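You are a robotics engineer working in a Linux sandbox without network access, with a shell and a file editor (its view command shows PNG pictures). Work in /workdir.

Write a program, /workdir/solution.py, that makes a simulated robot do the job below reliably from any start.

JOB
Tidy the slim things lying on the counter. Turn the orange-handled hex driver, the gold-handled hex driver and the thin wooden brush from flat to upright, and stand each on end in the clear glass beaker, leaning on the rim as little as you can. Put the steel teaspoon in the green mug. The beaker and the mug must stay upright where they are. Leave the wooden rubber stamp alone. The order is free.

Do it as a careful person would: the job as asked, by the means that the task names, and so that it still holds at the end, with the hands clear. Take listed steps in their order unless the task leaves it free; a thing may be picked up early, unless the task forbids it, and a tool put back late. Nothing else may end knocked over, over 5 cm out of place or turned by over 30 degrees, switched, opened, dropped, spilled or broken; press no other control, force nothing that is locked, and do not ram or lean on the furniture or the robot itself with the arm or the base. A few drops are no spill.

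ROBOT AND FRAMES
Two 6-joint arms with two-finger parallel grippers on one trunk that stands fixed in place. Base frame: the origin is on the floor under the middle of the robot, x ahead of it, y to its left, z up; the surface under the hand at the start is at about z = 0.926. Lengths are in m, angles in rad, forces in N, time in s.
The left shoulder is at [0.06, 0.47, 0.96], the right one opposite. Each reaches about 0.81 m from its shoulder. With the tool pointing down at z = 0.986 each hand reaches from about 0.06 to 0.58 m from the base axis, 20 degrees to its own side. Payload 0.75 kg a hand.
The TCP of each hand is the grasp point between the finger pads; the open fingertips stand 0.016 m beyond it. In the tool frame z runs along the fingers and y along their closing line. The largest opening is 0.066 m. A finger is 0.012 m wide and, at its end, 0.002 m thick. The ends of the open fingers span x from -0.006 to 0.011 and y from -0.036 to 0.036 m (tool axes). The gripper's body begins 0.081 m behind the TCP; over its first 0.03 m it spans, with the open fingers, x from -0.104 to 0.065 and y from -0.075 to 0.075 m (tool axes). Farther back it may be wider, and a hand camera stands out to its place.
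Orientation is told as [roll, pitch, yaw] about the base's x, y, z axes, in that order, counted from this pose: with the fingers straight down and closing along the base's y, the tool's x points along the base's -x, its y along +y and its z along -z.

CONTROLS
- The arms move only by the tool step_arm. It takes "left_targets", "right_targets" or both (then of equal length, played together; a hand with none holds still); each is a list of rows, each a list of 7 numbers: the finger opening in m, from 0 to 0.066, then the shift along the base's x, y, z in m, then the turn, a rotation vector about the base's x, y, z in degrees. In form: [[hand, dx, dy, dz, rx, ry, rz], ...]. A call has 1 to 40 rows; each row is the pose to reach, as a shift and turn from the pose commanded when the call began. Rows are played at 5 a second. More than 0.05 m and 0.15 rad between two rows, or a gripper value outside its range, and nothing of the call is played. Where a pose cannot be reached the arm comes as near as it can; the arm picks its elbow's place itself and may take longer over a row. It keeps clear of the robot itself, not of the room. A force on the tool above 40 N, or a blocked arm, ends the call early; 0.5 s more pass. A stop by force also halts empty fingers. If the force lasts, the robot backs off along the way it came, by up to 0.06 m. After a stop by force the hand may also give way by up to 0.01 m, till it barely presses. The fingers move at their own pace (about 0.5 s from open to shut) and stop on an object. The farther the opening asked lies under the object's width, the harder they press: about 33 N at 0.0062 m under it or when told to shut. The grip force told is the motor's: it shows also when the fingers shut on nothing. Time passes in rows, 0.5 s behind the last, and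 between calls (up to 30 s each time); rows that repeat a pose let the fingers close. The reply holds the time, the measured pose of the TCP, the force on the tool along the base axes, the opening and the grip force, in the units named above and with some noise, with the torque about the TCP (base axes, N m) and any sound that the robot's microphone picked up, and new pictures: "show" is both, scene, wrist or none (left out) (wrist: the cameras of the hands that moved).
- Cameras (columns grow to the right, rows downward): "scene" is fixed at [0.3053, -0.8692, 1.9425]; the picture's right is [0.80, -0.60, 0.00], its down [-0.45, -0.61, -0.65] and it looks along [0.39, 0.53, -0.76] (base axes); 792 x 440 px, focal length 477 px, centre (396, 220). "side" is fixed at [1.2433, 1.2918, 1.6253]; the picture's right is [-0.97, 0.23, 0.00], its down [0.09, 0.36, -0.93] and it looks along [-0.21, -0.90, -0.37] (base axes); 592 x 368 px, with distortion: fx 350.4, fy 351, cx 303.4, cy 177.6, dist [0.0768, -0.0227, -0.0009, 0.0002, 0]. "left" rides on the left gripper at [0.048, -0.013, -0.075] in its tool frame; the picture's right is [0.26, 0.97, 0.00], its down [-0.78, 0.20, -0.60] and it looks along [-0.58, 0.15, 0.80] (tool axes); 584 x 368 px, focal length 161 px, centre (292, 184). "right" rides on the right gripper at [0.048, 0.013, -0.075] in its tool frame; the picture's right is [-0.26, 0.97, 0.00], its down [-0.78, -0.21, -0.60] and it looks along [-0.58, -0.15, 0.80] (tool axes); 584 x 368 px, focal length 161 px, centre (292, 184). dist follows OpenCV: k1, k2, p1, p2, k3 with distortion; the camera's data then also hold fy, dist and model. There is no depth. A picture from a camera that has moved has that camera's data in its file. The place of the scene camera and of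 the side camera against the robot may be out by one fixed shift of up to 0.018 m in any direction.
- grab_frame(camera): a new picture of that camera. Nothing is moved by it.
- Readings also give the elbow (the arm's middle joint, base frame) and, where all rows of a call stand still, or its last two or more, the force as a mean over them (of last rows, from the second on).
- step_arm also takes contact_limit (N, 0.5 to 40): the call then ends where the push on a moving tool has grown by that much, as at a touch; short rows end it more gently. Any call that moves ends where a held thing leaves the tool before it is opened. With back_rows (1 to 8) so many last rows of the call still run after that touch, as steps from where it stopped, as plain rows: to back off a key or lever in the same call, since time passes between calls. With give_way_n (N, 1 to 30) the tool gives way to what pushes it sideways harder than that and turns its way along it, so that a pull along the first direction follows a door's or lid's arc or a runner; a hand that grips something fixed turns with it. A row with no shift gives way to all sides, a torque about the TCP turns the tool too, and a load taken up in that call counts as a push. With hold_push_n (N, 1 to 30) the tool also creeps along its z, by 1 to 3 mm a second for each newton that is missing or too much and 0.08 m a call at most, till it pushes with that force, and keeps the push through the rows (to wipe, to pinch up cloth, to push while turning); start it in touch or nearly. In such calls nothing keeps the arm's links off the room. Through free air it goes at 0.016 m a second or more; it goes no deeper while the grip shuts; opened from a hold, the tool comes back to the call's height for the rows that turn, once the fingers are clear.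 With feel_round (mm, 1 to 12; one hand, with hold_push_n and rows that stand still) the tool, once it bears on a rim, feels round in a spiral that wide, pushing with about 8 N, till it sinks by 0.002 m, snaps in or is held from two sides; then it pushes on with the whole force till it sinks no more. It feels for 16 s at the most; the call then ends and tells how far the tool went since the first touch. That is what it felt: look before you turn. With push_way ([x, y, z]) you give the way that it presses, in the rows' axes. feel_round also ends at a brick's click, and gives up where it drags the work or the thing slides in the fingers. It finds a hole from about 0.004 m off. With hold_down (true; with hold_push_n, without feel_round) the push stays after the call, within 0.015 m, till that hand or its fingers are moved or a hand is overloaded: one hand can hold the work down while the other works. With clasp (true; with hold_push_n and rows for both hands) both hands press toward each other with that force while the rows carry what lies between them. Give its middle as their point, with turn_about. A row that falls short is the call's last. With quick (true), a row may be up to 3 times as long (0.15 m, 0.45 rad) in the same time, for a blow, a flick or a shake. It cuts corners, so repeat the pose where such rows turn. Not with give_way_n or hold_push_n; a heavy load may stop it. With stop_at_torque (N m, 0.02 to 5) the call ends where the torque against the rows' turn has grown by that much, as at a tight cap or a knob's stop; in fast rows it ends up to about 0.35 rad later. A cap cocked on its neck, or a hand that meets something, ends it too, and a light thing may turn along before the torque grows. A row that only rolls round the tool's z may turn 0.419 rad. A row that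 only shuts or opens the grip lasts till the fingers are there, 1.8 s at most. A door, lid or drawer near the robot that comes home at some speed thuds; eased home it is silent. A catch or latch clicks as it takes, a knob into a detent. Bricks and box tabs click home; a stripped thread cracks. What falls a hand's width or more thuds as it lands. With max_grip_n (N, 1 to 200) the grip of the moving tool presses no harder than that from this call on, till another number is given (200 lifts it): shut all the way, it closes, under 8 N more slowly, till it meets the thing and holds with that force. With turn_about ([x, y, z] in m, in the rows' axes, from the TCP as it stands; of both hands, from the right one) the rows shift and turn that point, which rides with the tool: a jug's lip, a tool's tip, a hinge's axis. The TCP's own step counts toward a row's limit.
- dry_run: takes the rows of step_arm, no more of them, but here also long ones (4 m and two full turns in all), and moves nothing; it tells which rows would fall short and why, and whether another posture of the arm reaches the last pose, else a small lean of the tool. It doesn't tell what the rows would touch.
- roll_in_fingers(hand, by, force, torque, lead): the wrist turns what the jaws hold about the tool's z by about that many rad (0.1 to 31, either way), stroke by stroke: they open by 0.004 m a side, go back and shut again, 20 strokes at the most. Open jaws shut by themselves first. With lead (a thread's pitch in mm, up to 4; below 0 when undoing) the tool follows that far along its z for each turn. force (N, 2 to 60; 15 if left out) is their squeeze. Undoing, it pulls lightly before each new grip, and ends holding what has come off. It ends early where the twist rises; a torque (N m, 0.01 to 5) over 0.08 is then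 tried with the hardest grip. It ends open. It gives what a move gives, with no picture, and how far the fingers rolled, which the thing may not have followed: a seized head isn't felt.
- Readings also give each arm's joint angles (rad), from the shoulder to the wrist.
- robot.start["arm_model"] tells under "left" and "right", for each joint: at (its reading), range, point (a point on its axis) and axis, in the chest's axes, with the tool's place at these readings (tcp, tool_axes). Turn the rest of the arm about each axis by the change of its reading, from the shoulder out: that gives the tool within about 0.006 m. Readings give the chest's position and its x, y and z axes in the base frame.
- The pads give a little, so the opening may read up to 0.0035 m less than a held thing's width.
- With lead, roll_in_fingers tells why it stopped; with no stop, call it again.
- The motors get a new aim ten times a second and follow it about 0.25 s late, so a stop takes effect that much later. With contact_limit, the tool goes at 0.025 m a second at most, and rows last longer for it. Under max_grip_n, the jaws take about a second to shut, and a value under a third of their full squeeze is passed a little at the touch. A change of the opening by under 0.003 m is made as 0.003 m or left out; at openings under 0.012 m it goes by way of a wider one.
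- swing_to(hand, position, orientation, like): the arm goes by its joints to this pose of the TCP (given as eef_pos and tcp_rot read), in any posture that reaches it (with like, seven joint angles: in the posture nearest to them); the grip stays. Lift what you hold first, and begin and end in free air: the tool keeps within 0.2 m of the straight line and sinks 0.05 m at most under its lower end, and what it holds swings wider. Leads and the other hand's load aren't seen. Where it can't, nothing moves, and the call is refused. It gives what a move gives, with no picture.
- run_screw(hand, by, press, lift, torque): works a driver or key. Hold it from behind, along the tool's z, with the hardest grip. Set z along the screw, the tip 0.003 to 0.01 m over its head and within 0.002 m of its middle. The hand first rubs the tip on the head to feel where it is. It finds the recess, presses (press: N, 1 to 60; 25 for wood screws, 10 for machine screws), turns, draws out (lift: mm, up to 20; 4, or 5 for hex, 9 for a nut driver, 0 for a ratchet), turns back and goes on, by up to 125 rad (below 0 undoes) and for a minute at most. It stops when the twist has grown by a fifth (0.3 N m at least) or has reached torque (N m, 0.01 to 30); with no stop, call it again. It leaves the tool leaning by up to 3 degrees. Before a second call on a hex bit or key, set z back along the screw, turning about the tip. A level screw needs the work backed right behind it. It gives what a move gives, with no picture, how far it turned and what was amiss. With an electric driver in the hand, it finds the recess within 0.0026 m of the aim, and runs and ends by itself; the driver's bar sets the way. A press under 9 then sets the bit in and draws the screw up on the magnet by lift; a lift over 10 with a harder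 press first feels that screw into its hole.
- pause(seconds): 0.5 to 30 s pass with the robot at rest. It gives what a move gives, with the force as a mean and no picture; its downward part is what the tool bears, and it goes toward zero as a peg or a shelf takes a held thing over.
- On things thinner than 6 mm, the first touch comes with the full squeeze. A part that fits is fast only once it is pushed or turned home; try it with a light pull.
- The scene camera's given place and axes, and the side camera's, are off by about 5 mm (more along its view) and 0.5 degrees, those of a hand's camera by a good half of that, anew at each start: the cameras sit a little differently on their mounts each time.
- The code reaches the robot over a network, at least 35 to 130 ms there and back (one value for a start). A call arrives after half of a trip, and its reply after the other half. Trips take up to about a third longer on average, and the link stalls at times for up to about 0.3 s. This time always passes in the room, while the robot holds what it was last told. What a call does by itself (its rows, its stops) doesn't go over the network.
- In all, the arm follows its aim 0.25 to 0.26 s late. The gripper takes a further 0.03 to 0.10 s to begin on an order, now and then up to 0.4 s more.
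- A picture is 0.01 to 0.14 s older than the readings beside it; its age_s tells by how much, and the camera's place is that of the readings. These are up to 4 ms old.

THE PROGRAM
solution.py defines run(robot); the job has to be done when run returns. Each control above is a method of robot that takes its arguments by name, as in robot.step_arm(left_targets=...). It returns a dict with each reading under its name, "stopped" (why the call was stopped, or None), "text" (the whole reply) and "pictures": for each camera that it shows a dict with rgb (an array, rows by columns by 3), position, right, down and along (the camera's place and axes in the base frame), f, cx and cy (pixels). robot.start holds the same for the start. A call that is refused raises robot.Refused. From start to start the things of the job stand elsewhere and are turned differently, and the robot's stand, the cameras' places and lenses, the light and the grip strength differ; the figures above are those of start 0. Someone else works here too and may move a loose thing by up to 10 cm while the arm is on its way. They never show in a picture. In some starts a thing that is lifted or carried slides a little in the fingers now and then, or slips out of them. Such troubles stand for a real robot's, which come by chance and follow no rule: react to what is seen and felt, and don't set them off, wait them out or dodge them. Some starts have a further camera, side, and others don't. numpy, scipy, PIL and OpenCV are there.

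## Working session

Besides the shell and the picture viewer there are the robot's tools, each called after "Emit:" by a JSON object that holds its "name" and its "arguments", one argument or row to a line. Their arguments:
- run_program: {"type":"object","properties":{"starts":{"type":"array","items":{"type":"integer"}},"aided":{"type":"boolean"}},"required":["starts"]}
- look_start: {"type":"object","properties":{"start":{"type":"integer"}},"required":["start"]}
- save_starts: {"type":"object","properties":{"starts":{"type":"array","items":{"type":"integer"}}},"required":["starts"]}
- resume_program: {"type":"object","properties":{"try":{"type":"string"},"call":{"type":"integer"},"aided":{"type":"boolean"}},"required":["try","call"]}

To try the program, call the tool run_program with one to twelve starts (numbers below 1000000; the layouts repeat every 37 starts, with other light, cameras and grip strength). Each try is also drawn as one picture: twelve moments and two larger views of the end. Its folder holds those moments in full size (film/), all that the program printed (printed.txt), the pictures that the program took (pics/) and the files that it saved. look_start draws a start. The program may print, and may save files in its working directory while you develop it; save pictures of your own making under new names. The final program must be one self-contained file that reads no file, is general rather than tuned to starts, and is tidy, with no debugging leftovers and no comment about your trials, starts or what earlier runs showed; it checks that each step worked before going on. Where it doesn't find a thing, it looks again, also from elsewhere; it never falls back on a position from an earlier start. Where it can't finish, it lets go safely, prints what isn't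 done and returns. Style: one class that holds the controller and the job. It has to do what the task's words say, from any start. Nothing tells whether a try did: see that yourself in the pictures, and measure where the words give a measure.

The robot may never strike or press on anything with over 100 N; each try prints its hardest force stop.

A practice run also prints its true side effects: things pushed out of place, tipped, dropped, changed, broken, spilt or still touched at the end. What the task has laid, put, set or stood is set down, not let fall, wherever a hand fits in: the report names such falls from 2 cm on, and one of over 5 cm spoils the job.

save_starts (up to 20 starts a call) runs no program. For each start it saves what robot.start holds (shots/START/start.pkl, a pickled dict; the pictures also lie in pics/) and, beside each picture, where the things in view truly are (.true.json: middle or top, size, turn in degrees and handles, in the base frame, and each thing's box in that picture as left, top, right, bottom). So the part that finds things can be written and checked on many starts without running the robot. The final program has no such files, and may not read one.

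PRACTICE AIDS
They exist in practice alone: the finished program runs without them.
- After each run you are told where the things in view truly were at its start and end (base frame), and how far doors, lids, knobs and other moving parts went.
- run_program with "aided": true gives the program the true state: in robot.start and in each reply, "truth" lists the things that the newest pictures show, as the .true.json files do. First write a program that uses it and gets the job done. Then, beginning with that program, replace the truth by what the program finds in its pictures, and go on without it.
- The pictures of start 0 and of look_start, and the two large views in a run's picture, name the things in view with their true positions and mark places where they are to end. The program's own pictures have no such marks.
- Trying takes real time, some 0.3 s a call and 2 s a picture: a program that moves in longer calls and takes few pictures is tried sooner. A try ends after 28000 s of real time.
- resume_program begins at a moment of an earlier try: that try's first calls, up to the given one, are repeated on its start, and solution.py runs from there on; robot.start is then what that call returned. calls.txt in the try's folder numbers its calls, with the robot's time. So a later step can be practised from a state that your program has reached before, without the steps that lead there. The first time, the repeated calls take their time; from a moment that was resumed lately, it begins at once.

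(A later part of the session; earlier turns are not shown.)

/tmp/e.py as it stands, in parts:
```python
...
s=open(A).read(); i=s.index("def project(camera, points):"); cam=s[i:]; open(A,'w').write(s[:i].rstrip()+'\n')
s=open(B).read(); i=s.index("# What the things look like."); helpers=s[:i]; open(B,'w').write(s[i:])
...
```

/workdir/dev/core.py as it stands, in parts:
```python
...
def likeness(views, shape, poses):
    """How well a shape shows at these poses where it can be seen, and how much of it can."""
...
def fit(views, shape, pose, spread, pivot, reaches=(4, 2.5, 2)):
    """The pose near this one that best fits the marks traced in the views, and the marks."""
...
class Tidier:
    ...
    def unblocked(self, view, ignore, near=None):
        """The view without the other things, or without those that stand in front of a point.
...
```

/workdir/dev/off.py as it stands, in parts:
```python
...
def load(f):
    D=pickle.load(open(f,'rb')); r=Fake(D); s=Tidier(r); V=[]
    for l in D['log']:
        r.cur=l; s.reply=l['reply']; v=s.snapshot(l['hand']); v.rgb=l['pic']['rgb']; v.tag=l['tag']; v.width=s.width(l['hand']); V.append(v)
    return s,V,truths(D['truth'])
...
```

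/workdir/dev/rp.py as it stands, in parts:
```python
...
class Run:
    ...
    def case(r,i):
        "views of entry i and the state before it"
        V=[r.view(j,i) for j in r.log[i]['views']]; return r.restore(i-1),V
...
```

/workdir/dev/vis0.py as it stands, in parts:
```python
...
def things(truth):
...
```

```bash
cd /workdir; sed -n 136,240p runs/023_start64/trace.txt | cut -c1-220; ls runs/023_start64 runs/023_start64/film
```

```text
226 plan spoon right 5.0 s70 p-10 r0  shift
228 grip left 0.066 0.0658 tipz 275.2
229 grip right 0.026 0.0248 tipz 148.0
233 #147 locate spoon True [] [ 0.537  -0.4437  0.933 ] [0.624 0.781 0.   ]
235 glide right [ 0.579 -0.391  0.964] err [-0.3  0.3 -2.1] [-0.2  0.2  0.3] tipz 18.4 F [-20.6, -0.8, -4.5]
236 #149 locate spoon True [] [ 0.5364 -0.4433  0.933 ] [0.621 0.784 0.   ]
237 grip right 0.015 0.0147 tipz 18.7
239 glide right [ 0.58  -0.388  0.948] err [ 0.   0.4 -4.1] [0.2 0.2 0.1] tipz 0.7 F [6.2, 0.8, 6.2]
241 glide right [ 0.581 -0.387  0.941] err [0.1 0.3 3.3] [ 0.1 -0.5 -0.1] tipz 1.2 F [10.5, 2.3, 16.1]
242 grip right 0.0 0.005 tipz 0.5
243 PRINT spoon: it has slipped out of the fingers
245 grip right 0.013 0.013 tipz 44.7
246 glide right [ 0.579 -0.39   0.989] err [ 0.6  0.5 -0.3] [ 0.1 -0.   0.1] tipz 45.2 F [-20.8, -1.6, -5.9]
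248 #151 locate spoon True [] [ 0.5377 -0.436   0.933 ] [0.642 0.766 0.   ]
250 #153 locate spoon True [] [ 0.5364 -0.4347  0.933 ] [0.673 0.74  0.   ]
250 plan spoon right 5.0 s70 p-10 r0  shift
251 grip left 0.066 0.0658 tipz 280.2
252 grip right 0.026 0.0259 tipz 145.7
254 #155 locate spoon True [] [ 0.5398 -0.4365  0.933 ] [0.602 0.799 0.   ]
256 glide right [ 0.581 -0.382  0.964] err [-0.9  1.3  1.4] [ 0.4 -0.   0.2] tipz 21.9 F [0.4, 1.0, -7.4]
257 #157 locate spoon True [] [ 0.5394 -0.4339  0.933 ] [0.633 0.774 0.   ]
258 grip right 0.015 0.015 tipz 25.3
260 glide right [ 0.584 -0.379  0.948] err [-0.7  0.  -1.7] [-0.2  0.   0. ] tipz 3.1 F [9.0, 0.7, -4.7]
262 glide right [ 0.585 -0.379  0.941] err [ 0.1 -0.7  2.4] [ 0.2 -0.3  0.1] tipz 0.3 F [-23.5, -2.6, 5.6]
263 grip right 0.0 0.005 tipz 1.1
264 glide right [ 0.582 -0.381  0.989] err [ 0.6 -1.1  1.8] [-0.3 -0.3 -0.2] tipz 47.4 F [-0.2, -0.3, -7.9]
268 glide right [ 0.47  -0.36   0.954] err [-1.8 -1.5 -0.1] [-0.2  0.1 -0.4] tipz 10.6 F [14.6, 3.4, -0.8]
270 glide right [ 0.471 -0.361  0.944] err [ 0.3 -0.3  0.4] [ 0.2 -0.  -0.1] tipz 1.3 F [5.3, 1.5, 13.4]
272 grip right 0.0168 0.0168 tipz 1.5
273 glide right [ 0.464 -0.358  0.994] err [ 0.7 -0.6  1.6] [ 0.2 -0.3 -0.1] tipz 52.1 F [3.0, 0.0, -6.9]
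274 #160 locate spoon True [] [ 0.4018 -0.34    0.933 ] [ 0.942 -0.335  0.   ]
274 plan spoon right 2.1 s98 p15 r0  
275 grip left 0.066 0.0658 tipz 280.7
276 grip right 0.026 0.0258 tipz 53.1
278 #162 locate spoon True [] [ 0.401  -0.3397  0.933 ] [ 0.942 -0.335  0.   ]
280 glide right [ 0.504 -0.376  0.962] err [ 0.5 -0.2  0.5] [ 0.  -0.5 -0. ] tipz 21.1 F [20.4, 2.3, 2.2]
281 #164 locate spoon True [] [ 0.4013 -0.339   0.933 ] [ 0.941 -0.337  0.   ]
282 grip right 0.017 0.0168 tipz 21.1
284 glide right [ 0.5   -0.375  0.947] err [-0.6  0.1 -0.2] [-0.2 -0.  -0.2] tipz 4.9 F [20.6, 3.2, -0.5]
286 glide right [ 0.499 -0.374  0.94 ] err [1.  0.3 3.2] [ 0.1 -0.5  0. ] tipz 1.4 F [13.5, 0.6, 17.3]
287 grip right 0.0 0.0067 tipz 1.7
288 glide right [ 0.504 -0.376  0.987] err [ 0.4  0.  -0.9] [ 0.1  0.2 -0. ] tipz 44.7 F [-19.1, -1.9, -7.1]
299 #167 locate mug True [] [ 0.5787 -0.101   0.926 ] [-0.991  0.131  0.   ]
299 #168 measure spoon False [] tip in thing [97.1 -0.  -5.7] pitch 14.5 yaw -0.0 foot [-102.3    7.   104.7] lean [0.5 0.3]
308 #171 locate mug True [] [ 0.565  -0.0958  0.926 ] [-0.991  0.131  0.   ]
308 #172 measure spoon False [] tip in thing [97.1 -0.  -5.7] pitch 14.5 yaw -0.0 foot [-56.7 -13.4 107.4] lean [ 0.3 -0.2]
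310 glide right [ 0.555 -0.097  1.14 ] err [ 0.3 -0.4 -1.2] [-0.2  0.3  0.4] tipz 205.8 F [10.7, 14.7, 0.2]
312 #175 locate mug True [] [ 0.5649 -0.0954  0.926 ] [-0.991  0.131  0.   ]
313 glide right [ 0.555 -0.097  1.042] err [-0.3 -0.5 -2.9] [-0.2  0.4  0.1] tipz 106.1 F [0.3, -1.6, 4.9]
315 #178 locate mug True [] [0.7014 0.0135 0.926 ] [-0.991  0.131  0.   ]
315 #179 measure spoon False [] tip in thing [97.1 -0.  -5.7] pitch 14.5 yaw -0.0 foot [-137.4 -109.6    9.1] lean [0.4 0.2]
315 PRINT spoon: the mug has been moved
316 glide right [ 0.555 -0.097  1.14 ] err [-1.2  1.3 -0.9] [ 0.3  0.3 -0.1] tipz 206.1 F [5.3, 4.7, -4.4]
324 glide right [ 0.41  -0.037  0.953] err [-0.4 -0.6  0.4] [ 0.1 -0.1  0. ] tipz 11.4 F [4.9, 3.8, -5.8]
326 glide right [ 0.41  -0.034  0.943] err [0.  0.2 0.8] [ 0.1 -0.1  0. ] tipz 2.0 F [-13.8, -13.7, 1.5]
328 grip right 0.0187 0.0186 tipz 1.8
329 glide right [ 0.41  -0.046  0.992] err [-0.3 -0.1  2.2] [ 0.  -0.5  0. ] tipz 52.7 F [0.2, 1.1, -7.1]
330 #182 locate spoon True [] [0.4115 0.07   0.933 ] [-0.002 -1.     0.   ]
330 plan spoon left 16.2 s70 p-20 r7  shift
332 grip right 0.066 0.0658 tipz 275.1
333 grip left 0.026 0.0258 tipz 273.9
335 #184 locate spoon True [] [0.4417 0.0157 0.933 ] [-0.003  1.     0.   ]
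335 PRINT spoon: it is not where it was
336 glide left [0.404 0.018 0.992] err [-0.3  0.8 -1.8] [ 0.3  0.3 -0.1] tipz 47.6 F [-15.0, 19.2, -6.7]
338 #186 locate spoon True [] [0.4467 0.1507 0.933 ] [-0.035 -0.999  0.   ]
340 #188 locate spoon True [] [0.4461 0.1495 0.933 ] [-0.028 -1.     0.   ]
340 plan spoon left 16.0 s70 p-10 r0  shift
341 grip right 0.066 0.0658 tipz 274.1
342 grip left 0.026 0.0258 tipz 132.0
344 #190 locate spoon True [] [0.4484 0.1508 0.933 ] [-0.074 -0.997  0.   ]
346 glide left [0.443 0.083 0.964] err [-2.3  1.9 -4.5] [ 0.7  0.5 -0.1] tipz 16.1 F [-15.1, 13.3, -3.8]
347 #192 locate spoon True [] [0.4462 0.1518 0.933 ] [-0.032 -0.999  0.   ]
348 grip left 0.015 0.0147 tipz 15.0
350 glide left [0.444 0.081 0.948] err [-0.2  0.3 -1.6] [ 0.3  0.1 -0.2] tipz 3.2 F [-8.1, 8.4, -0.5]
352 glide left [0.444 0.08  0.941] err [0.8 0.2 1.7] [-0.  -0.2  0.4] tipz -0.5 F [11.4, -10.1, 18.3]
353 grip left 0.0 0.005 tipz -0.1
354 glide left [0.444 0.084 0.989] err [0.3 0.9 0.6] [-0.1 -0.4 -0. ] tipz 46.1 F [-3.3, 2.0, -10.3]
358 glide left [0.44  0.12  0.954] err [-0.  -0.8 -0.4] [-0.   0.  -0.2] tipz 10.3 F [16.1, -13.0, 1.6]
360 glide left [0.441 0.119 0.944] err [ 0.3 -0.1 -1. ] [-0.  0.  0.] tipz -0.1 F [-15.4, 14.2, -4.8]
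362 grip left 0.0168 0.0168 tipz 0.4
363 glide left [0.438 0.126 0.993] err [ 0.4 -0.2  1.1] [-0.1 -0.  -0.1] tipz 50.8 F [-2.4, 1.3, -9.4]
364 #195 locate spoon True [] [0.4156 0.1845 0.933 ] [ 0.36  -0.933  0.   ]
364 plan spoon left 15.9 s70 p-10 r0  shift
365 grip right 0.066 0.0658 tipz 275.1
366 grip left 0.026 0.0258 tipz 53.7
368 #197 locate spoon True [] [0.4163 0.185  0.933 ] [ 0.353 -0.936  0.   ]
370 glide left [0.44  0.121 0.964] err [-0.8 -0.9  1.4] [-0.2 -0.1 -0.3] tipz 22.0 F [16.8, -12.9, 1.4]
371 #199 locate spoon True [] [0.4159 0.1856 0.933 ] [ 0.359 -0.933  0.   ]
372 grip left 0.015 0.0147 tipz 22.5
374 glide left [0.441 0.12  0.948] err [-1.  -0.9 -0.5] [ 0.1 -0.2 -0.1] tipz 4.3 F [11.1, -10.5, -2.8]
376 glide left [0.442 0.119 0.941] err [-0.4 -0.7  2.1] [-0.2 -0.1  0.1] tipz 0.0 F [-4.9, 1.7, 7.4]
377 grip left 0.0 0.005 tipz 0.7
378 glide left [0.44  0.122 0.989] err [ 0.4 -0.5  0.3] [-0.3 -0.1 -0.1] tipz 45.9 F [-3.5, 2.1, -9.1]
382 glide left [0.44  0.12  0.954] err [-1.9  0.9  1.6] [ 0.2  0.2 -0.1] tipz 12.4 F [17.5, -15.7, 1.3]
384 glide left [0.441 0.119 0.944] err [ 0.  -0.5  0.2] [-0.2 -0.2  0.1] tipz 1.1 F [1.1, -2.8, 6.8]
386 grip left 0.0168 0.0166 tipz 0.4
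387 glide left [0.437 0.126 0.994] err [-0.4  1.4  1. ] [-0.1 -0.1  0.1] tipz 51.3 F [-3.3, 0.7, -9.3]
388 #202 locate spoon True [] [0.4118 0.1841 0.933 ] [ 0.396 -0.918  0.   ]
388 plan spoon left 15.9 s70 p-10 r0  shift
389 grip right 0.066 0.0658 tipz 275.7
390 grip left 0.026 0.0258 tipz 54.5
392 #204 locate spoon True [] [0.4134 0.1822 0.933 ] [ 0.384 -0.923  0.   ]
394 glide left [0.44  0.119 0.964] err [-1.3 -1.1  1.7] [-0.   0.2 -0.2] tipz 22.3 F [-2.3, 1.5, -10.4]
395 #206 locate spoon True [] [0.413  0.1814 0.933 ] [ 0.391 -0.92   0.   ]
396 grip left 0.015 0.0147 tipz 25.4
runs/023_start64:
calls.txt
film
film.png
log.pkl
pics
printed.txt
solution.py
trace.txt

runs/023_start64/film:
00_0s.png
01_28s.png
02_79s.png
03_116s.png
04_201s.png
05_250s.png
06_349s.png
07_436s.png
08_602s.png
09_746s.png
10_967s.png
11_1020s.png
```

```bash
cd /workdir/dev; cat off.py; OMP_NUM_THREADS=1 python rp.py 023_start64 368 167 171 175 178; sed -n 20,45p ../runs/023_start69/trace.txt | cut -c1-200
```

```text
import sys,pickle,glob,time; sys.path.insert(0,'/workdir/dev')
from core import *
class Fake:
    def __init__(s,D): s.start=D['start']; s.cur=None
    def grab_frame(s,camera): return dict(pictures={camera:s.cur['pic']})
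def load(f):
    D=pickle.load(open(f,'rb')); r=Fake(D); s=Tidier(r); V=[]
    for l in D['log']:
        r.cur=l; s.reply=l['reply']; v=s.snapshot(l['hand']); v.rgb=l['pic']['rgb']; v.tag=l['tag']; v.width=s.width(l['hand']); V.append(v)
    return s,V,truths(D['truth'])
def truths(T):
    out={}
    for t in T:
        C=np.array(t['centre']); y=np.radians(t['yaw']); n=t['name']
        if n=='hex driver': out['d%d'%sum(k[0]=='d' for k in out)]=np.r_[(C-0.0825*level(y+np.pi/2))[:2],y+np.pi/2]
        if n=='lacquer brush': out['brush']=np.r_[(C-0.0795*level(y))[:2],y]
        if n=='teaspoon': out['spoon']=np.r_[(C+0.07*level(y))[:2],y+np.pi]
        if n=='lab beaker': out['beaker']=np.r_[(C+0.002*level(y))[:2],y]
        if n=='mug': out['mug']=np.r_[(C-0.019*level(y))[:2],y]
        if 'stamp' in n: out['stamp']=np.r_[C[:2],y]
    return out
def err(name,pose,T):
    p=np.r_[pose[:2,3],heading(pose[:3,0])]; ks=[k for k in T if k==name or ('driver' in name and k[0]=='d')]
    if not ks: return np.full(3,np.nan)
    e=min((p-T[k] for k in ks),key=lambda e:np.hypot(*e[:2])); e[2]=(e[2]+np.pi)%(2*np.pi)-np.pi
    if name=='beaker': e[2]=0
    if name=='stamp': e[2]=(e[2]+np.pi/2)%np.pi-np.pi/2
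    return e*[1000,1000,57.3]
def draw(v,items,marks=(),scale=2):
    im=cv2.resize((255*(v.rgb[...,::-1]/255.)**0.75).astype(np.uint8),None,fx=scale,fy=scale,interpolation=cv2.INTER_CUBIC)
    P=lambda u:tuple(np.int32((u+0.5)*scale*16))
    for name,pose,txt in items:
        sh=SHAPES[name]; pts=np.r_[sh.bars[:,:3],sh.spots[sh.spots[:,4]>0,:3],sh.ends[:,:3]]; u,d=project(v.camera,placed(pose,pts))
        for p in u[d>0.02]: cv2.circle(im,P(p),20,(255,0,0),-1,cv2.LINE_AA,4)
        if d[0]>0.02 and txt: cv2.putText(im,txt,tuple(np.int32(np.clip(u[0]*scale,0,2000))+[5,12]),0,0.45,(0,255,255),1)
    for m in marks:
        for r in m:
            t=np.array([-r[6],r[5]])*1.5; cv2.line(im,P(r[3:5]-t),P(r[3:5]+t),(0,255,0),1,cv2.LINE_AA,4)
    return im
def sheet(ims,out,cols=3):
    while len(ims)%cols: ims.append(np.zeros_like(ims[0]))
    cv2.imwrite(out,np.vstack([np.hstack(ims[i:i+cols]) for i in range(0,len(ims),cols)]))
55 grip right 0.0 0.0025 tipz 1.4
56 glide right [0.368 0.05  0.988] err [ 0.2 -0.9 -1.3] [-0.1  0.3  0.1] tipz 45.5 F [1.8, 2.6, -8.2]
69 #30 locate beaker True [] [ 0.5948 -0.0353  0.926 ] [1. 0. 0.]
69 #31 measure orange driver True [] tip in thing [ 1.208e+02  1.000e-01 -5.500e+00] pitch 13.6 yaw 0.0 foot [-57.3 -26.1 107.8] lean [1.1 0.2]
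71 glide right [ 0.6   -0.044  1.164] err [ 1.1  0.4 -2.9] [-0.   0.2 -0.1] tipz 227.9 F [18.0, 21.4, 2.8]
73 #34 locate beaker True [] [ 0.5953 -0.0351  0.926 ] [1. 0. 0.]
73 #35 measure orange driver True [] tip in thing [120.3   0.3  -5.6] pitch 14.0 yaw -0.0 foot [ 16.4  -5.5 107.6] lean [-0.2 -0.2]
76 glide right [ 0.601 -0.043  1.112] err [ 1.4 -0.2  1.7] [ 0.3  0.  -0. ] tipz 181.0 F [1.1, 0.6, -6.6]
78 #38 locate beaker False [] [ 0.5953 -0.0351  0.926 ] [1. 0. 0.]
78 #39 locate beaker True [] [ 0.5947 -0.036   0.926 ] [1. 0. 0.]
78 #40 measure orange driver True [] tip in thing [120.7   0.3  -6. ] pitch 14.4 yaw 0.1 foot [17.9 -4.8 60.2] lean [-0.4 -0.2]
80 glide right [ 0.601 -0.044  1.113] err [-0.2  1.3  0.3] [0.1 0.1 0.1] tipz 180.1 F [1.0, 2.7, -7.7]
82 #43 locate beaker False [] [ 0.5947 -0.036   0.926 ] [1. 0. 0.]
82 #44 locate beaker True [] [ 0.5367 -0.0537  0.926 ] [1. 0. 0.]
82 #45 measure orange driver True [] tip in thing [120.1  -0.3  -5.6] pitch 14.4 yaw -0.0 foot [72.9 14.4 59.9] lean [ 0.2 -0.2]
82 PRINT orange driver: the beaker has been moved
83 glide right [ 0.6   -0.044  1.164] err [-0.2  0.3 -0.2] [ 0.1  0.3 -0.2] tipz 230.6 F [-15.7, -19.4, -7.6]
105 glide right [ 0.385 -0.127  0.953] err [-0.  -0.7 -1.5] [-0.  -0.1  0.2] tipz 10.6 F [-14.4, -11.8, -3.4]
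107 glide right [ 0.382 -0.125  0.944] err [-0.   0.6 -0.2] [ 0.2 -0.2 -0. ] tipz 2.5 F [-12.4, -9.9, -1.7]
109 grip right 0.0145 0.0143 tipz 2.1
110 glide right [ 0.395 -0.136  0.991] err [0.8 0.4 0.8] [ 0.1 -0.1 -0.1] tipz 50.6 F [0.4, 1.2, -7.6]
111 #48 locate orange driver True [] [0.3786 0.0039 0.934 ] [-0.018 -1.     0.   ]
111 plan orange driver right 0.3 s122 p22 r0  
112 grip left 0.066 0.0661 tipz 272.5
113 grip right 0.026 0.0255 tipz 52.0
115 #50 locate orange driver True [] [0.3781 0.0042 0.934 ] [-0.013 -1.     0.   ]
```

View /workdir/dev/a.png

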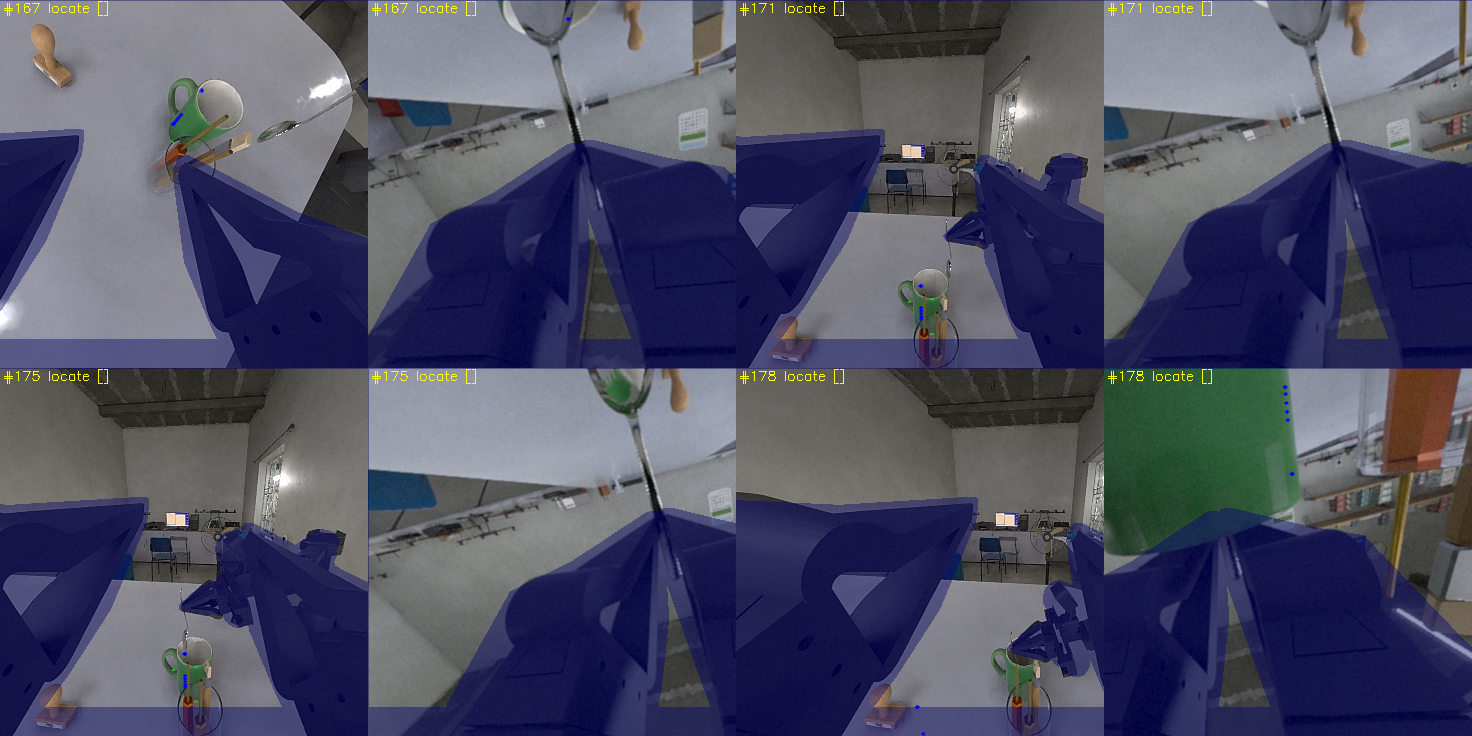

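```bash
cd /workdir/dev; sed -n 1,10p ../runs/023_start64/trace.txt | cut -c1-200; sed -n 89,170p ../runs/023_start96/trace.txt | grep -v "grip left" | cut -c1-200
```

```text
21 #6 locate mug True [] [ 0.5389 -0.0974  0.926 ] [ 0.991 -0.131  0.   ]
21 #7 locate beaker True [] [5.211e-01 4.000e-04 9.260e-01] [1. 0. 0.]
21 #8 locate spoon True [] [ 0.5289 -0.439   0.933 ] [0.624 0.781 0.   ]
44 #17 locate mug True [] [ 0.5459 -0.1039  0.926 ] [ 0.991 -0.131  0.   ]
44 #18 locate beaker True [] [ 0.5285 -0.005   0.926 ] [1. 0. 0.]
44 #19 locate orange driver True [] [0.7256 0.0392 0.934 ] [-0.72   0.694  0.   ]
44 #20 locate gold driver True [] [0.639  0.2532 0.934 ] [-0.975  0.222  0.   ]
44 #21 locate brush True [] [ 0.6192 -0.2122  0.9315] [-0.989  0.147  0.   ]
44 #22 locate stamp True [] [ 0.8006 -0.0182  0.926 ] [ 0.998 -0.055  0.   ]
44 #23 locate spoon True [] [ 0.5362 -0.446   0.933 ] [0.622 0.783 0.   ]
194 plan spoon right 7.5 s70 p24 r20 flip shift
197 grip right 0.026 0.026 tipz 149.9
204 #93 locate spoon True [] [ 0.6572 -0.1752  0.933 ] [ 0.049 -0.999  0.   ]
206 glide right [ 0.652 -0.256  0.964] err [ 0.4 -0.4 -1.7] [-0.2 -0.2  0.1] tipz 19.7 F [8.1, 2.2, 5.9]
207 #95 locate spoon True [] [ 0.6582 -0.175   0.933 ] [ 0.041 -0.999  0.   ]
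208 grip right 0.0253 0.026 tipz 19.8
210 glide right [ 0.657 -0.249  0.95 ] err [1.9 0.2 0.2] [-0.1 -0.4 -0.2] tipz 7.9 F [16.0, 3.6, -2.2]
213 glide right [ 0.659 -0.247  0.943] err [ 1.1 -1.7  4.3] [-0.  -0.4  0. ] tipz 5.6 F [-30.9, -9.9, 1.7]
214 grip right 0.0 0.0016 tipz 3.9
214 PRINT spoon: the fingers missed it
215 grip right 0.0136 0.0136 tipz 3.8
219 glide right [ 0.644 -0.27   0.989] err [-0.6  0.6 -0.6] [-0.3  0.  -0.1] tipz 46.6 F [30.9, 8.0, 2.7]
219 plan spoon right 7.5 s70 p24 r20 flip shift
221 grip right 0.026 0.0256 tipz 46.8
223 #97 locate spoon True [] [ 0.6543 -0.1744  0.933 ] [ 0.081 -0.997  0.   ]
225 glide right [ 0.652 -0.255  0.964] err [ 0.7  0.  -0.7] [ 0.  -0.1  0. ] tipz 20.7 F [-28.9, -7.0, -5.5]
226 #99 locate spoon True [] [ 0.655  -0.1744  0.933 ] [ 0.081 -0.997  0.   ]
227 grip right 0.0253 0.0256 tipz 21.1
229 glide right [ 0.657 -0.248  0.95 ] err [-0.9 -0.2 -1.8] [-0.3  0.2  0.2] tipz 5.8 F [-24.6, -5.2, -1.9]
231 glide right [ 0.658 -0.246  0.943] err [ 1.4 -1.   3.9] [ 0.  -0.6  0.1] tipz 5.2 F [4.5, -2.2, 11.5]
232 grip right 0.0 0.0016 tipz 3.2
232 PRINT spoon: the fingers missed it
233 grip right 0.0136 0.0132 tipz 4.3
236 glide right [ 0.644 -0.268  0.989] err [ 0.5 -0.9 -1.2] [-0.3 -0.3  0.1] tipz 45.9 F [29.8, 7.4, 2.6]
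236 plan spoon right 7.6 s70 p33 r26 flip shift
238 grip right 0.026 0.0256 tipz 46.0
240 #101 locate spoon True [] [ 0.6519 -0.1743  0.933 ] [ 0.115 -0.993  0.   ]
242 glide right [ 0.651 -0.26   0.961] err [ 1.1 -0.4  0. ] [-0.  -0.1  0.1] tipz 20.2 F [-23.1, -4.0, -2.7]
243 #103 locate spoon True [] [ 0.6523 -0.3266  0.933 ] [0.103 0.995 0.   ]
243 PRINT spoon: it is not where it was
244 glide right [ 0.642 -0.277  0.984] err [ 0.4 -0.7 -0.7] [-0.5 -0.2  0.3] tipz 42.2 F [27.0, 5.6, 1.3]
246 #105 locate spoon True [] [ 0.6496 -0.1757  0.933 ] [ 0.127 -0.992  0.   ]
249 #107 locate spoon True [] [ 0.6504 -0.1759  0.933 ] [ 0.118 -0.993  0.   ]
249 plan spoon right 7.6 s70 p33 r26 flip shift
251 grip right 0.026 0.0256 tipz 132.5
253 #109 locate spoon True [] [ 0.6494 -0.1745  0.933 ] [ 0.137 -0.991  0.   ]
255 glide right [ 0.65  -0.26   0.961] err [ 0.2 -0.3 -0.7] [-0.3 -0.  -0.1] tipz 19.4 F [-20.0, -4.1, -0.4]
256 #111 locate spoon True [] [ 0.6508 -0.3271  0.933 ] [0.128 0.992 0.   ]
256 PRINT spoon: it is not where it was
257 glide right [ 0.641 -0.279  0.984] err [-0.3  1.1 -0.3] [-0.2 -0.   0.2] tipz 42.6 F [26.9, 3.2, 0.1]
259 #113 locate spoon True [] [ 0.6519 -0.1748  0.933 ] [ 0.119 -0.993  0.   ]
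261 #115 locate spoon True [] [ 0.6506 -0.1753  0.933 ] [ 0.113 -0.994  0.   ]
261 plan spoon right 7.6 s70 p33 r26 flip shift
263 grip right 0.026 0.0256 tipz 128.1
265 #117 locate spoon True [] [ 0.6516 -0.174   0.933 ] [ 0.116 -0.993  0.   ]
267 glide right [ 0.651 -0.259  0.961] err [ 0.1  1.7 -1.1] [-0.2 -0.2  0. ] tipz 19.0 F [30.8, 3.6, 0.2]
268 #119 locate spoon True [] [ 0.654  -0.3153  0.933 ] [0.087 0.996 0.   ]
268 PRINT spoon: it is not where it was
269 glide right [ 0.641 -0.278  0.984] err [-0.1 -0.2 -2. ] [-0.5  0.1  0.1] tipz 40.9 F [27.8, 4.8, 0.2]
271 #121 locate spoon True [] [ 0.6498 -0.1767  0.933 ] [ 0.131 -0.991  0.   ]
273 #123 locate spoon True [] [ 0.6526 -0.1759  0.933 ] [ 0.117 -0.993  0.   ]
273 plan spoon right 7.7 s70 p33 r26 flip shift
275 grip right 0.026 0.0256 tipz 166.3
277 #125 locate spoon True [] [ 0.6509 -0.177   0.933 ] [ 0.125 -0.992  0.   ]
279 glide right [ 0.651 -0.262  0.961] err [-0.7  1.1 -1.8] [-0.1  0.   0.1] tipz 18.3 F [23.5, 2.9, -1.7]
280 #127 locate spoon True [] [ 0.653  -0.3236  0.933 ] [0.092 0.996 0.   ]
280 PRINT spoon: it is not where it was
281 glide right [ 0.643 -0.279  0.984] err [-0.2  0.4 -1.4] [-0.2  0.   0.2] tipz 41.5 F [27.9, 4.5, -0.4]
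283 #129 locate spoon True [] [ 0.651  -0.1752  0.933 ] [ 0.114 -0.994  0.   ]
286 #131 locate spoon True [] [ 0.6464 -0.179   0.933 ] [ 0.173 -0.985  0.   ]
286 plan spoon right 7.7 s70 p10 r23 flip shift
288 grip right 0.026 0.0256 tipz 147.1
290 #133 locate spoon True [] [ 0.6492 -0.1749  0.933 ] [ 0.131 -0.991  0.   ]
292 glide right [ 0.647 -0.248  0.964] err [ 1.2 -0.1  0.5] [ 0.1 -0.3 -0.3] tipz 22.8 F [31.1, 10.5, 3.0]
293 #135 locate spoon True [] [ 0.6494 -0.1727  0.933 ] [ 0.126 -0.992  0.   ]
294 grip right 0.015 0.0148 tipz 21.3
296 glide right [ 0.652 -0.243  0.95 ] err [ 2.1  0.1 -0.4] [ 0.1 -0.2 -0.4] tipz 7.3 F [-29.6, -10.2, -6.0]
298 glide right [ 0.654 -0.242  0.943] err [ 1.2 -0.4  3. ] [ 0.2 -0.5 -0.2] tipz 4.1 F [15.9, 3.7, 17.0]
299 grip right 0.0 0.0044 tipz 3.6
300 glide right [ 0.647 -0.246  0.989] err [ 0.2 -0.5 -1.3] [-0.2  0.  -0.1] tipz 45.9 F [-1.7, -0.1, -9.2]
312 glide right [ 0.551 -0.197  0.955] err [-0.  -0.1 -1. ] [-0.1  0.1  0. ] tipz 12.0 F [0.5, 0.1, 6.0]
314 glide right [ 0.555 -0.197  0.946] err [0.6 0.2 1.1] [ 0.1 -0.2  0.1] tipz 5.0 F [-13.5, -8.5, 1.5]
316 grip right 0.0164 0.0168 tipz 6.0
317 glide right [ 0.536 -0.198  0.992] err [ 0.5 -0.7 -1. ] [0.1 0.2 0.1] tipz 49.0 F [0.4, -0.8, -9.7]
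318 #138 locate spoon True [] [ 0.5835 -0.1341  0.933 ] [-0.323 -0.947  0.   ]
```

```bash
cd /workdir/dev; tail -12 ../runs/023_start64/printed.txt | cut -c1-400; cat t15.py; OMP_NUM_THREADS=1 python rp.py 023_start96 225 99 101 103 111 119 135
```

```text
58 orange driver: it has slipped out of the fingers
243 spoon: it has slipped out of the fingers
315 spoon: the mug has been moved
335 spoon: it is not where it was
474 spoon: it has slipped out of the fingers
520 spoon: it has slipped out of the fingers
624 Not done: the spoon is lying, not in the mug.
leans [('ora', 'stand', 0.1), ('gol', 'stand', 0.4), ('bru', 'stand', 1.4), ('spo', 'lying', 90.0)]
from rp import *
# usage: run idx... : rgb and steel map side by side
ims=[]
a=sys.argv[1:]
r=None
for x in a:
    if '_' in x: r=Run(x); continue
    i=int(x); ims+= r.show(i,360,1)[:1]+r.show(i,360,1,channel=STEEL)[:1]
sheet(ims,'/workdir/dev/a.png',4)
```

View /workdir/dev/a.png

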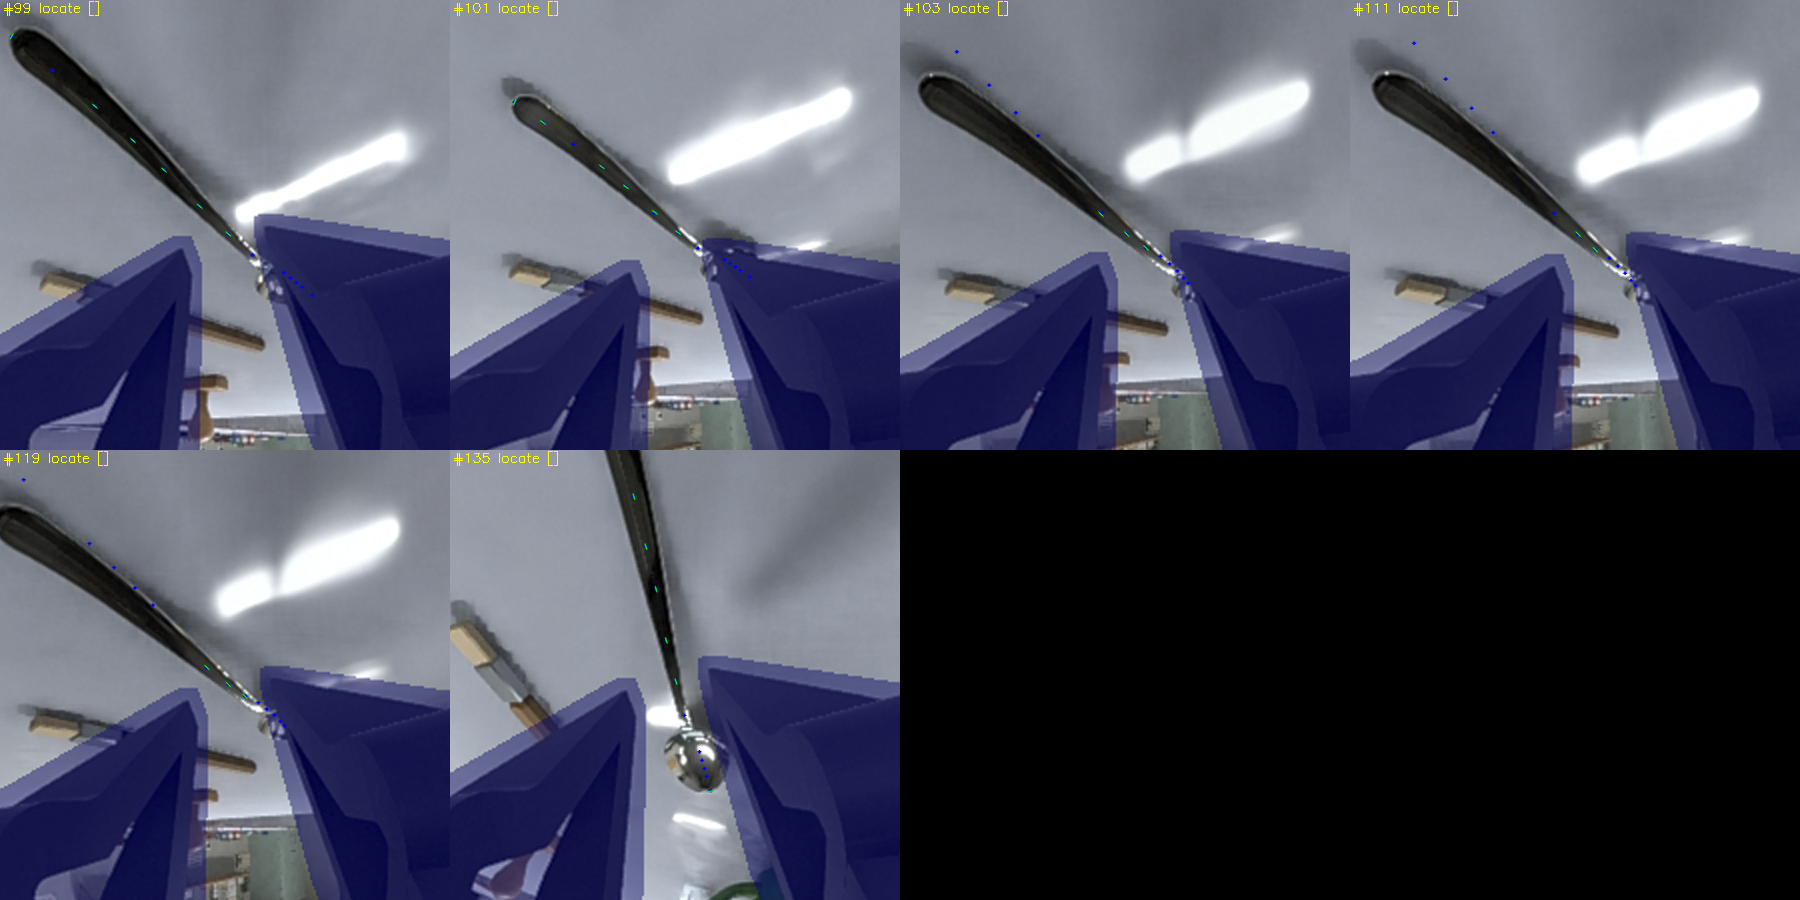

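```bash
cd /workdir/dev; cat > t20.py <<'E'
from rp import *
# likeness at the former pose (fitted) and at the pose found
r=Run(sys.argv[1])
for i in map(int,sys.argv[2:]):
    e=r.log[i]; s,V=r.case(i); t=s.things[e['name']]; sh=t.shape
    V=[s.unblocked(v,[t.name]) for v in V]
    spread=np.array([0.003,0.003,0,0,0,0.04 if sh.length else 0])
    p=fit(V,sh,t.pose,spread,sh.length/2,(5,3,2))[0]
    print(i,t.name,'former',t.pose[:2,3].round(4),np.round(likeness(V,sh,t.pose),2),'fitted',p[:2,3].round(4),np.round(likeness(V,sh,p),2),'found',e['things'][t.name][1][:2,3].round(4),np.round(likeness(V,sh,e['things'][t.name][1]),2))
E
OMP_NUM_THREADS=1 python t20.py 023_start96 95 99 101 103 111 119 127 135; OMP_NUM_THREADS=1 python t20.py 023_start64 167 171 175 178; OMP_NUM_THREADS=1 python t20.py 023_start69 38 39 43 44; ls ../shots | head -50 | tr '\n' ' '; cat ../shots/27/pics/*scene.true.json | head -60
```

```text
95 spoon former [ 0.6572 -0.1752] [0.73 0.54] fitted [ 0.6582 -0.175 ] [0.73 0.54] found [ 0.6582 -0.175 ] [0.73 0.54]
99 spoon former [ 0.6543 -0.1744] [0.67 0.54] fitted [ 0.655  -0.1744] [0.74 0.54] found [ 0.655  -0.1744] [0.74 0.54]
101 spoon former [ 0.655  -0.1744] [0.69 0.62] fitted [ 0.6519 -0.1743] [0.69 0.62] found [ 0.6519 -0.1743] [0.69 0.62]
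103 spoon former [ 0.6519 -0.1743] [0.65 0.54] fitted [ 0.6502 -0.1743] [0.51 0.54] found [ 0.6523 -0.3266] [0.8  0.57]
111 spoon former [ 0.6494 -0.1745] [0.59 0.54] fitted [ 0.6501 -0.1743] [0.46 0.54] found [ 0.6508 -0.3271] [0.75 0.66]
119 spoon former [ 0.6516 -0.174 ] [0.57 0.62] fitted [ 0.652  -0.1743] [0.56 0.62] found [ 0.654  -0.3153] [0.82 0.62]
127 spoon former [ 0.6509 -0.177 ] [0.51 0.62] fitted [ 0.6489 -0.1773] [0.46 0.54] found [ 0.653  -0.3236] [0.78 0.62]
135 spoon former [ 0.6492 -0.1749] [0.75 0.62] fitted [ 0.6494 -0.1727] [0.75 0.62] found [ 0.6494 -0.1727] [0.75 0.62]
167 mug former [ 0.5459 -0.1039] [0.56 0.32] fitted [ 0.5456 -0.1063] [0.56 0.31] found [ 0.5787 -0.101 ] [0.59 0.72]
171 mug former [ 0.5787 -0.101 ] [0.05 0.12] fitted [ 0.5797 -0.1056] [0.1  0.12] found [ 0.565  -0.0958] [0.56 0.33]
175 mug former [ 0.565  -0.0958] [0.56 0.33] fitted [ 0.5649 -0.0954] [0.56 0.33] found [ 0.5649 -0.0954] [0.56 0.33]
178 mug former [ 0.5649 -0.0954] [0.4  0.56] fitted [ 0.5649 -0.0955] [0.4  0.56] found [0.7014 0.0135] [0.59 0.84]
38 beaker former [ 0.5953 -0.0351] [0.37 0.34] fitted [ 0.5947 -0.036 ] [0.42 0.36] found [ 0.5953 -0.0351] [0.37 0.34]
39 beaker former [ 0.5953 -0.0351] [0.5  0.85] fitted [ 0.5947 -0.036 ] [0.56 0.9 ] found [ 0.5947 -0.036 ] [0.56 0.9 ]
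43 beaker former [ 0.5947 -0.036 ] [0.37 0.36] fitted [ 0.5934 -0.0363] [0.25 0.32] found [ 0.5947 -0.036 ] [0.37 0.36]
44 beaker former [ 0.5947 -0.036 ] [0.49 0.9 ] fitted [ 0.5934 -0.0363] [0.34 0.8 ] found [ 0.5367 -0.0537] [0.72 0.6 ]
0 1 10 11 12 13 14 15 16 17 18 19 2 20 21 22 23 24 25 26 27 28 29 3 30 31 32 33 34 35 36 37 38 39 4 5 6 7 8 9 {"time_s": 0.0, "things": [{"name": "hex driver", "centre": [0.669, 0.11, 0.934], "size": [0.019, 0.165, 0.016], "yaw": 47.0, "tilt": 0, "foot_top_z": [0.926, 0.942], "box": [268, 160, 315, 178]}, {"name": "lab beaker", "centre": [0.533, 0.009, 0.973], "size": [0.075, 0.071, 0.095], "yaw": -96.0, "tilt": 0, "foot_top_z": [0.926, 1.021], "box": [232, 174, 263, 210]}, {"name": "phone stand", "centre": [1.961, -0.311, 0.936], "size": [0.066, 0.085, 0.021], "yaw": -89.0, "tilt": 0, "foot_top_z": [0.926, 0.947], "box": [700, 150, 734, 169]}, {"name": "hex driver", "centre": [0.56, 0.283, 0.934], "size": [0.019, 0.165, 0.016], "yaw": 78.0, "tilt": 0, "foot_top_z": [0.926, 0.942], "box": [221, 135, 272, 143]}, {"name": "lacquer brush", "centre": [0.551, -0.188, 0.931], "size": [0.159, 0.014, 0.011], "yaw": 173.0, "tilt": 0, "foot_top_z": [0.926, 0.937], "handles": [[0.576, -0.191, 0.931]], "box": [242, 247, 301, 262]}, {"name": "teaspoon", "centre": [0.59, -0.377, 0.933], "size": [0.14, 0.029, 0.014], "yaw": -128.0, "tilt": 0, "foot_top_z": [0.926, 0.94], "handles": [[0.602, -0.362, 0.933]], "box": [286, 286, 314, 333]}, {"name": "mug", "centre": [0.569, -0.093, 0.973], "size": [0.116, 0.078, 0.095], "yaw": -5.0, "tilt": 0, "foot_top_z": [0.926, 1.021], "handles": [[0.622, -0.098, 0.981]], "box": [243, 196, 289, 239]}]}
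```

```bash
cd /workdir/dev; cat > t21.py <<'E'
import pickle,glob,numpy as np
W=[]
for d in sorted(glob.glob('/workdir/runs/023_*')):
    D=pickle.load(open(d+'/log.pkl','rb')); w=[]
    for n,k,r,e in D['calls']:
        if r is None or n!='step_arm': continue
        for h in ('left','right'):
            if h+'_targets' in k and k[h+'_targets'][-1][0]==0: w.append(r[h+'_grip_width'])
    w=np.array(w); print(d[-7:],sorted(set(w[w<0.0024].round(4).tolist())))
E
OMP_NUM_THREADS=1 python t21.py; cat ed.py; cat t8.py; grep -h "PRINT" ../runs/023_*/trace.txt ../runs/020_*/trace.txt | grep -v "023_start68" | sed 's/^[0-9]* PRINT [a-z ]*: //' | cut -c1-50 | sort | uniq -c | sort -rn
```

```text
start60 []
start61 []
start62 [0.0]
start63 []
start64 [0.0]
start65 []
start66 []
start67 [0.0, 0.0018]
start68 [0.0022]
start69 []
start70 [0.0006]
start96 [0.0, 0.0016]
def sub(f,a,b,n=1):
    s=open(f).read(); assert a in s,(f,a); open(f,'w').write(s.replace(a,b) if n==0 else s.replace(a,b,n))
def cut(f,a,b,new):
    s=open(f).read(); i=s.index(a); j=s.index(b,i) if b else len(s); open(f,'w').write(s[:i]+new+s[j:])
A,B,C,D,E,F=['/workdir/src/'+x for x in('a_geometry.py','b_vision.py','c_motion.py','d_look.py','e_plan.py','f_job.py')]
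from off import *
import mock
np.set_printoptions(suppress=True,linewidth=200)
def world(n):
    m=mock.Mock(n); s=Tidier(m); T=truths(m.start['truth']); s.surveyed=True
    for k,p in T.items():
        name={'d0':'orange driver','d1':'gold driver'}.get(k,k)
        if name in s.things:
            t=s.things[name]; t.pose=resting(t.shape,p); t.state='lying' if t.shape.length else 'standing'
            s.footprints.extend(placed(t.pose,np.outer([0,t.shape.length],X))[:,:2])
    for t in s.things.values():
        if t.pose is None: t.state='missing'
    return s
def show(p):
    if not np.isfinite(p.cost): return 'NONE'
    R=p.pinch.tool[:3,:3]
    return '%s %.1f s%.0f p%.0f r%.0f%s'%(p.hand[0],p.cost,p.pinch.along*1e3,np.degrees(np.arcsin(-R[0,2])),np.degrees(np.arctan2(R[1,2],-R[2,2])),('' if R[0,0]<0 else ' flip')+(' k%.0f'%np.degrees(np.arcsin(R[0,1])))*p.shift_first)
if __name__=='__main__':
  for n in map(int,sys.argv[1:]) if len(sys.argv)>1 else range(37):
    s=world(n); o=[]; t0=time.time()
    for name in ORDER:
        t=s.things[name]
        if t.pose is None: o.append('?'); continue
        p=s.plan(t); o.append(show(p))
        for _ in range(3):
          if np.isfinite(p.cost) and p.shift_first:
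            b=s.berths(t); c=s.laying(p.hand,t,p.pinch,b)[1]+s.onward_costs(t,b); t.pose=b[np.argmin(c)]; p=s.plan(t); o[-1]+=' then '+show(p)[:5]
        hand=p.hand if np.isfinite(p.cost) else 'right'
        t.pose=s.upright(t,s.spot(t,hand),0.); t.state='standing'
        if name=='spoon':
            d=level(s.random.uniform(0,7)); t.pose[:3,3]-=0.015*d; t.pose[:3,:3]=turn(np.cross(Z,d),0.52)@t.pose[:3,:3]
    print(n,' | '.join(x if 'then' in x or x=='NONE' else x[:5] for x in o),'%.0fs'%(time.time()-t0),flush=True)
     25 the right arm stopped (right hand): the force on t
     17 row 1 steps farther than a row can; nothing moved
     17 it has slipped out of the fingers
     16 it is not where it was
      8 it has been moved
      3 the right arm stopped in row 2 (right hand): the f
      2 the fingers missed it
      1 the right arm stopped in row 1 (right hand): the f
      1 the right arm cannot follow the line
      1 the mug has been moved
      1 the beaker has been moved
      1 no way into the mug
      1 no way into the beaker
      1 it cannot be lined up
      1 624 PRINT Not done: the spoon is lying, not in the
      1 276 PRINT Not done: the brush is lying, not in the
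```

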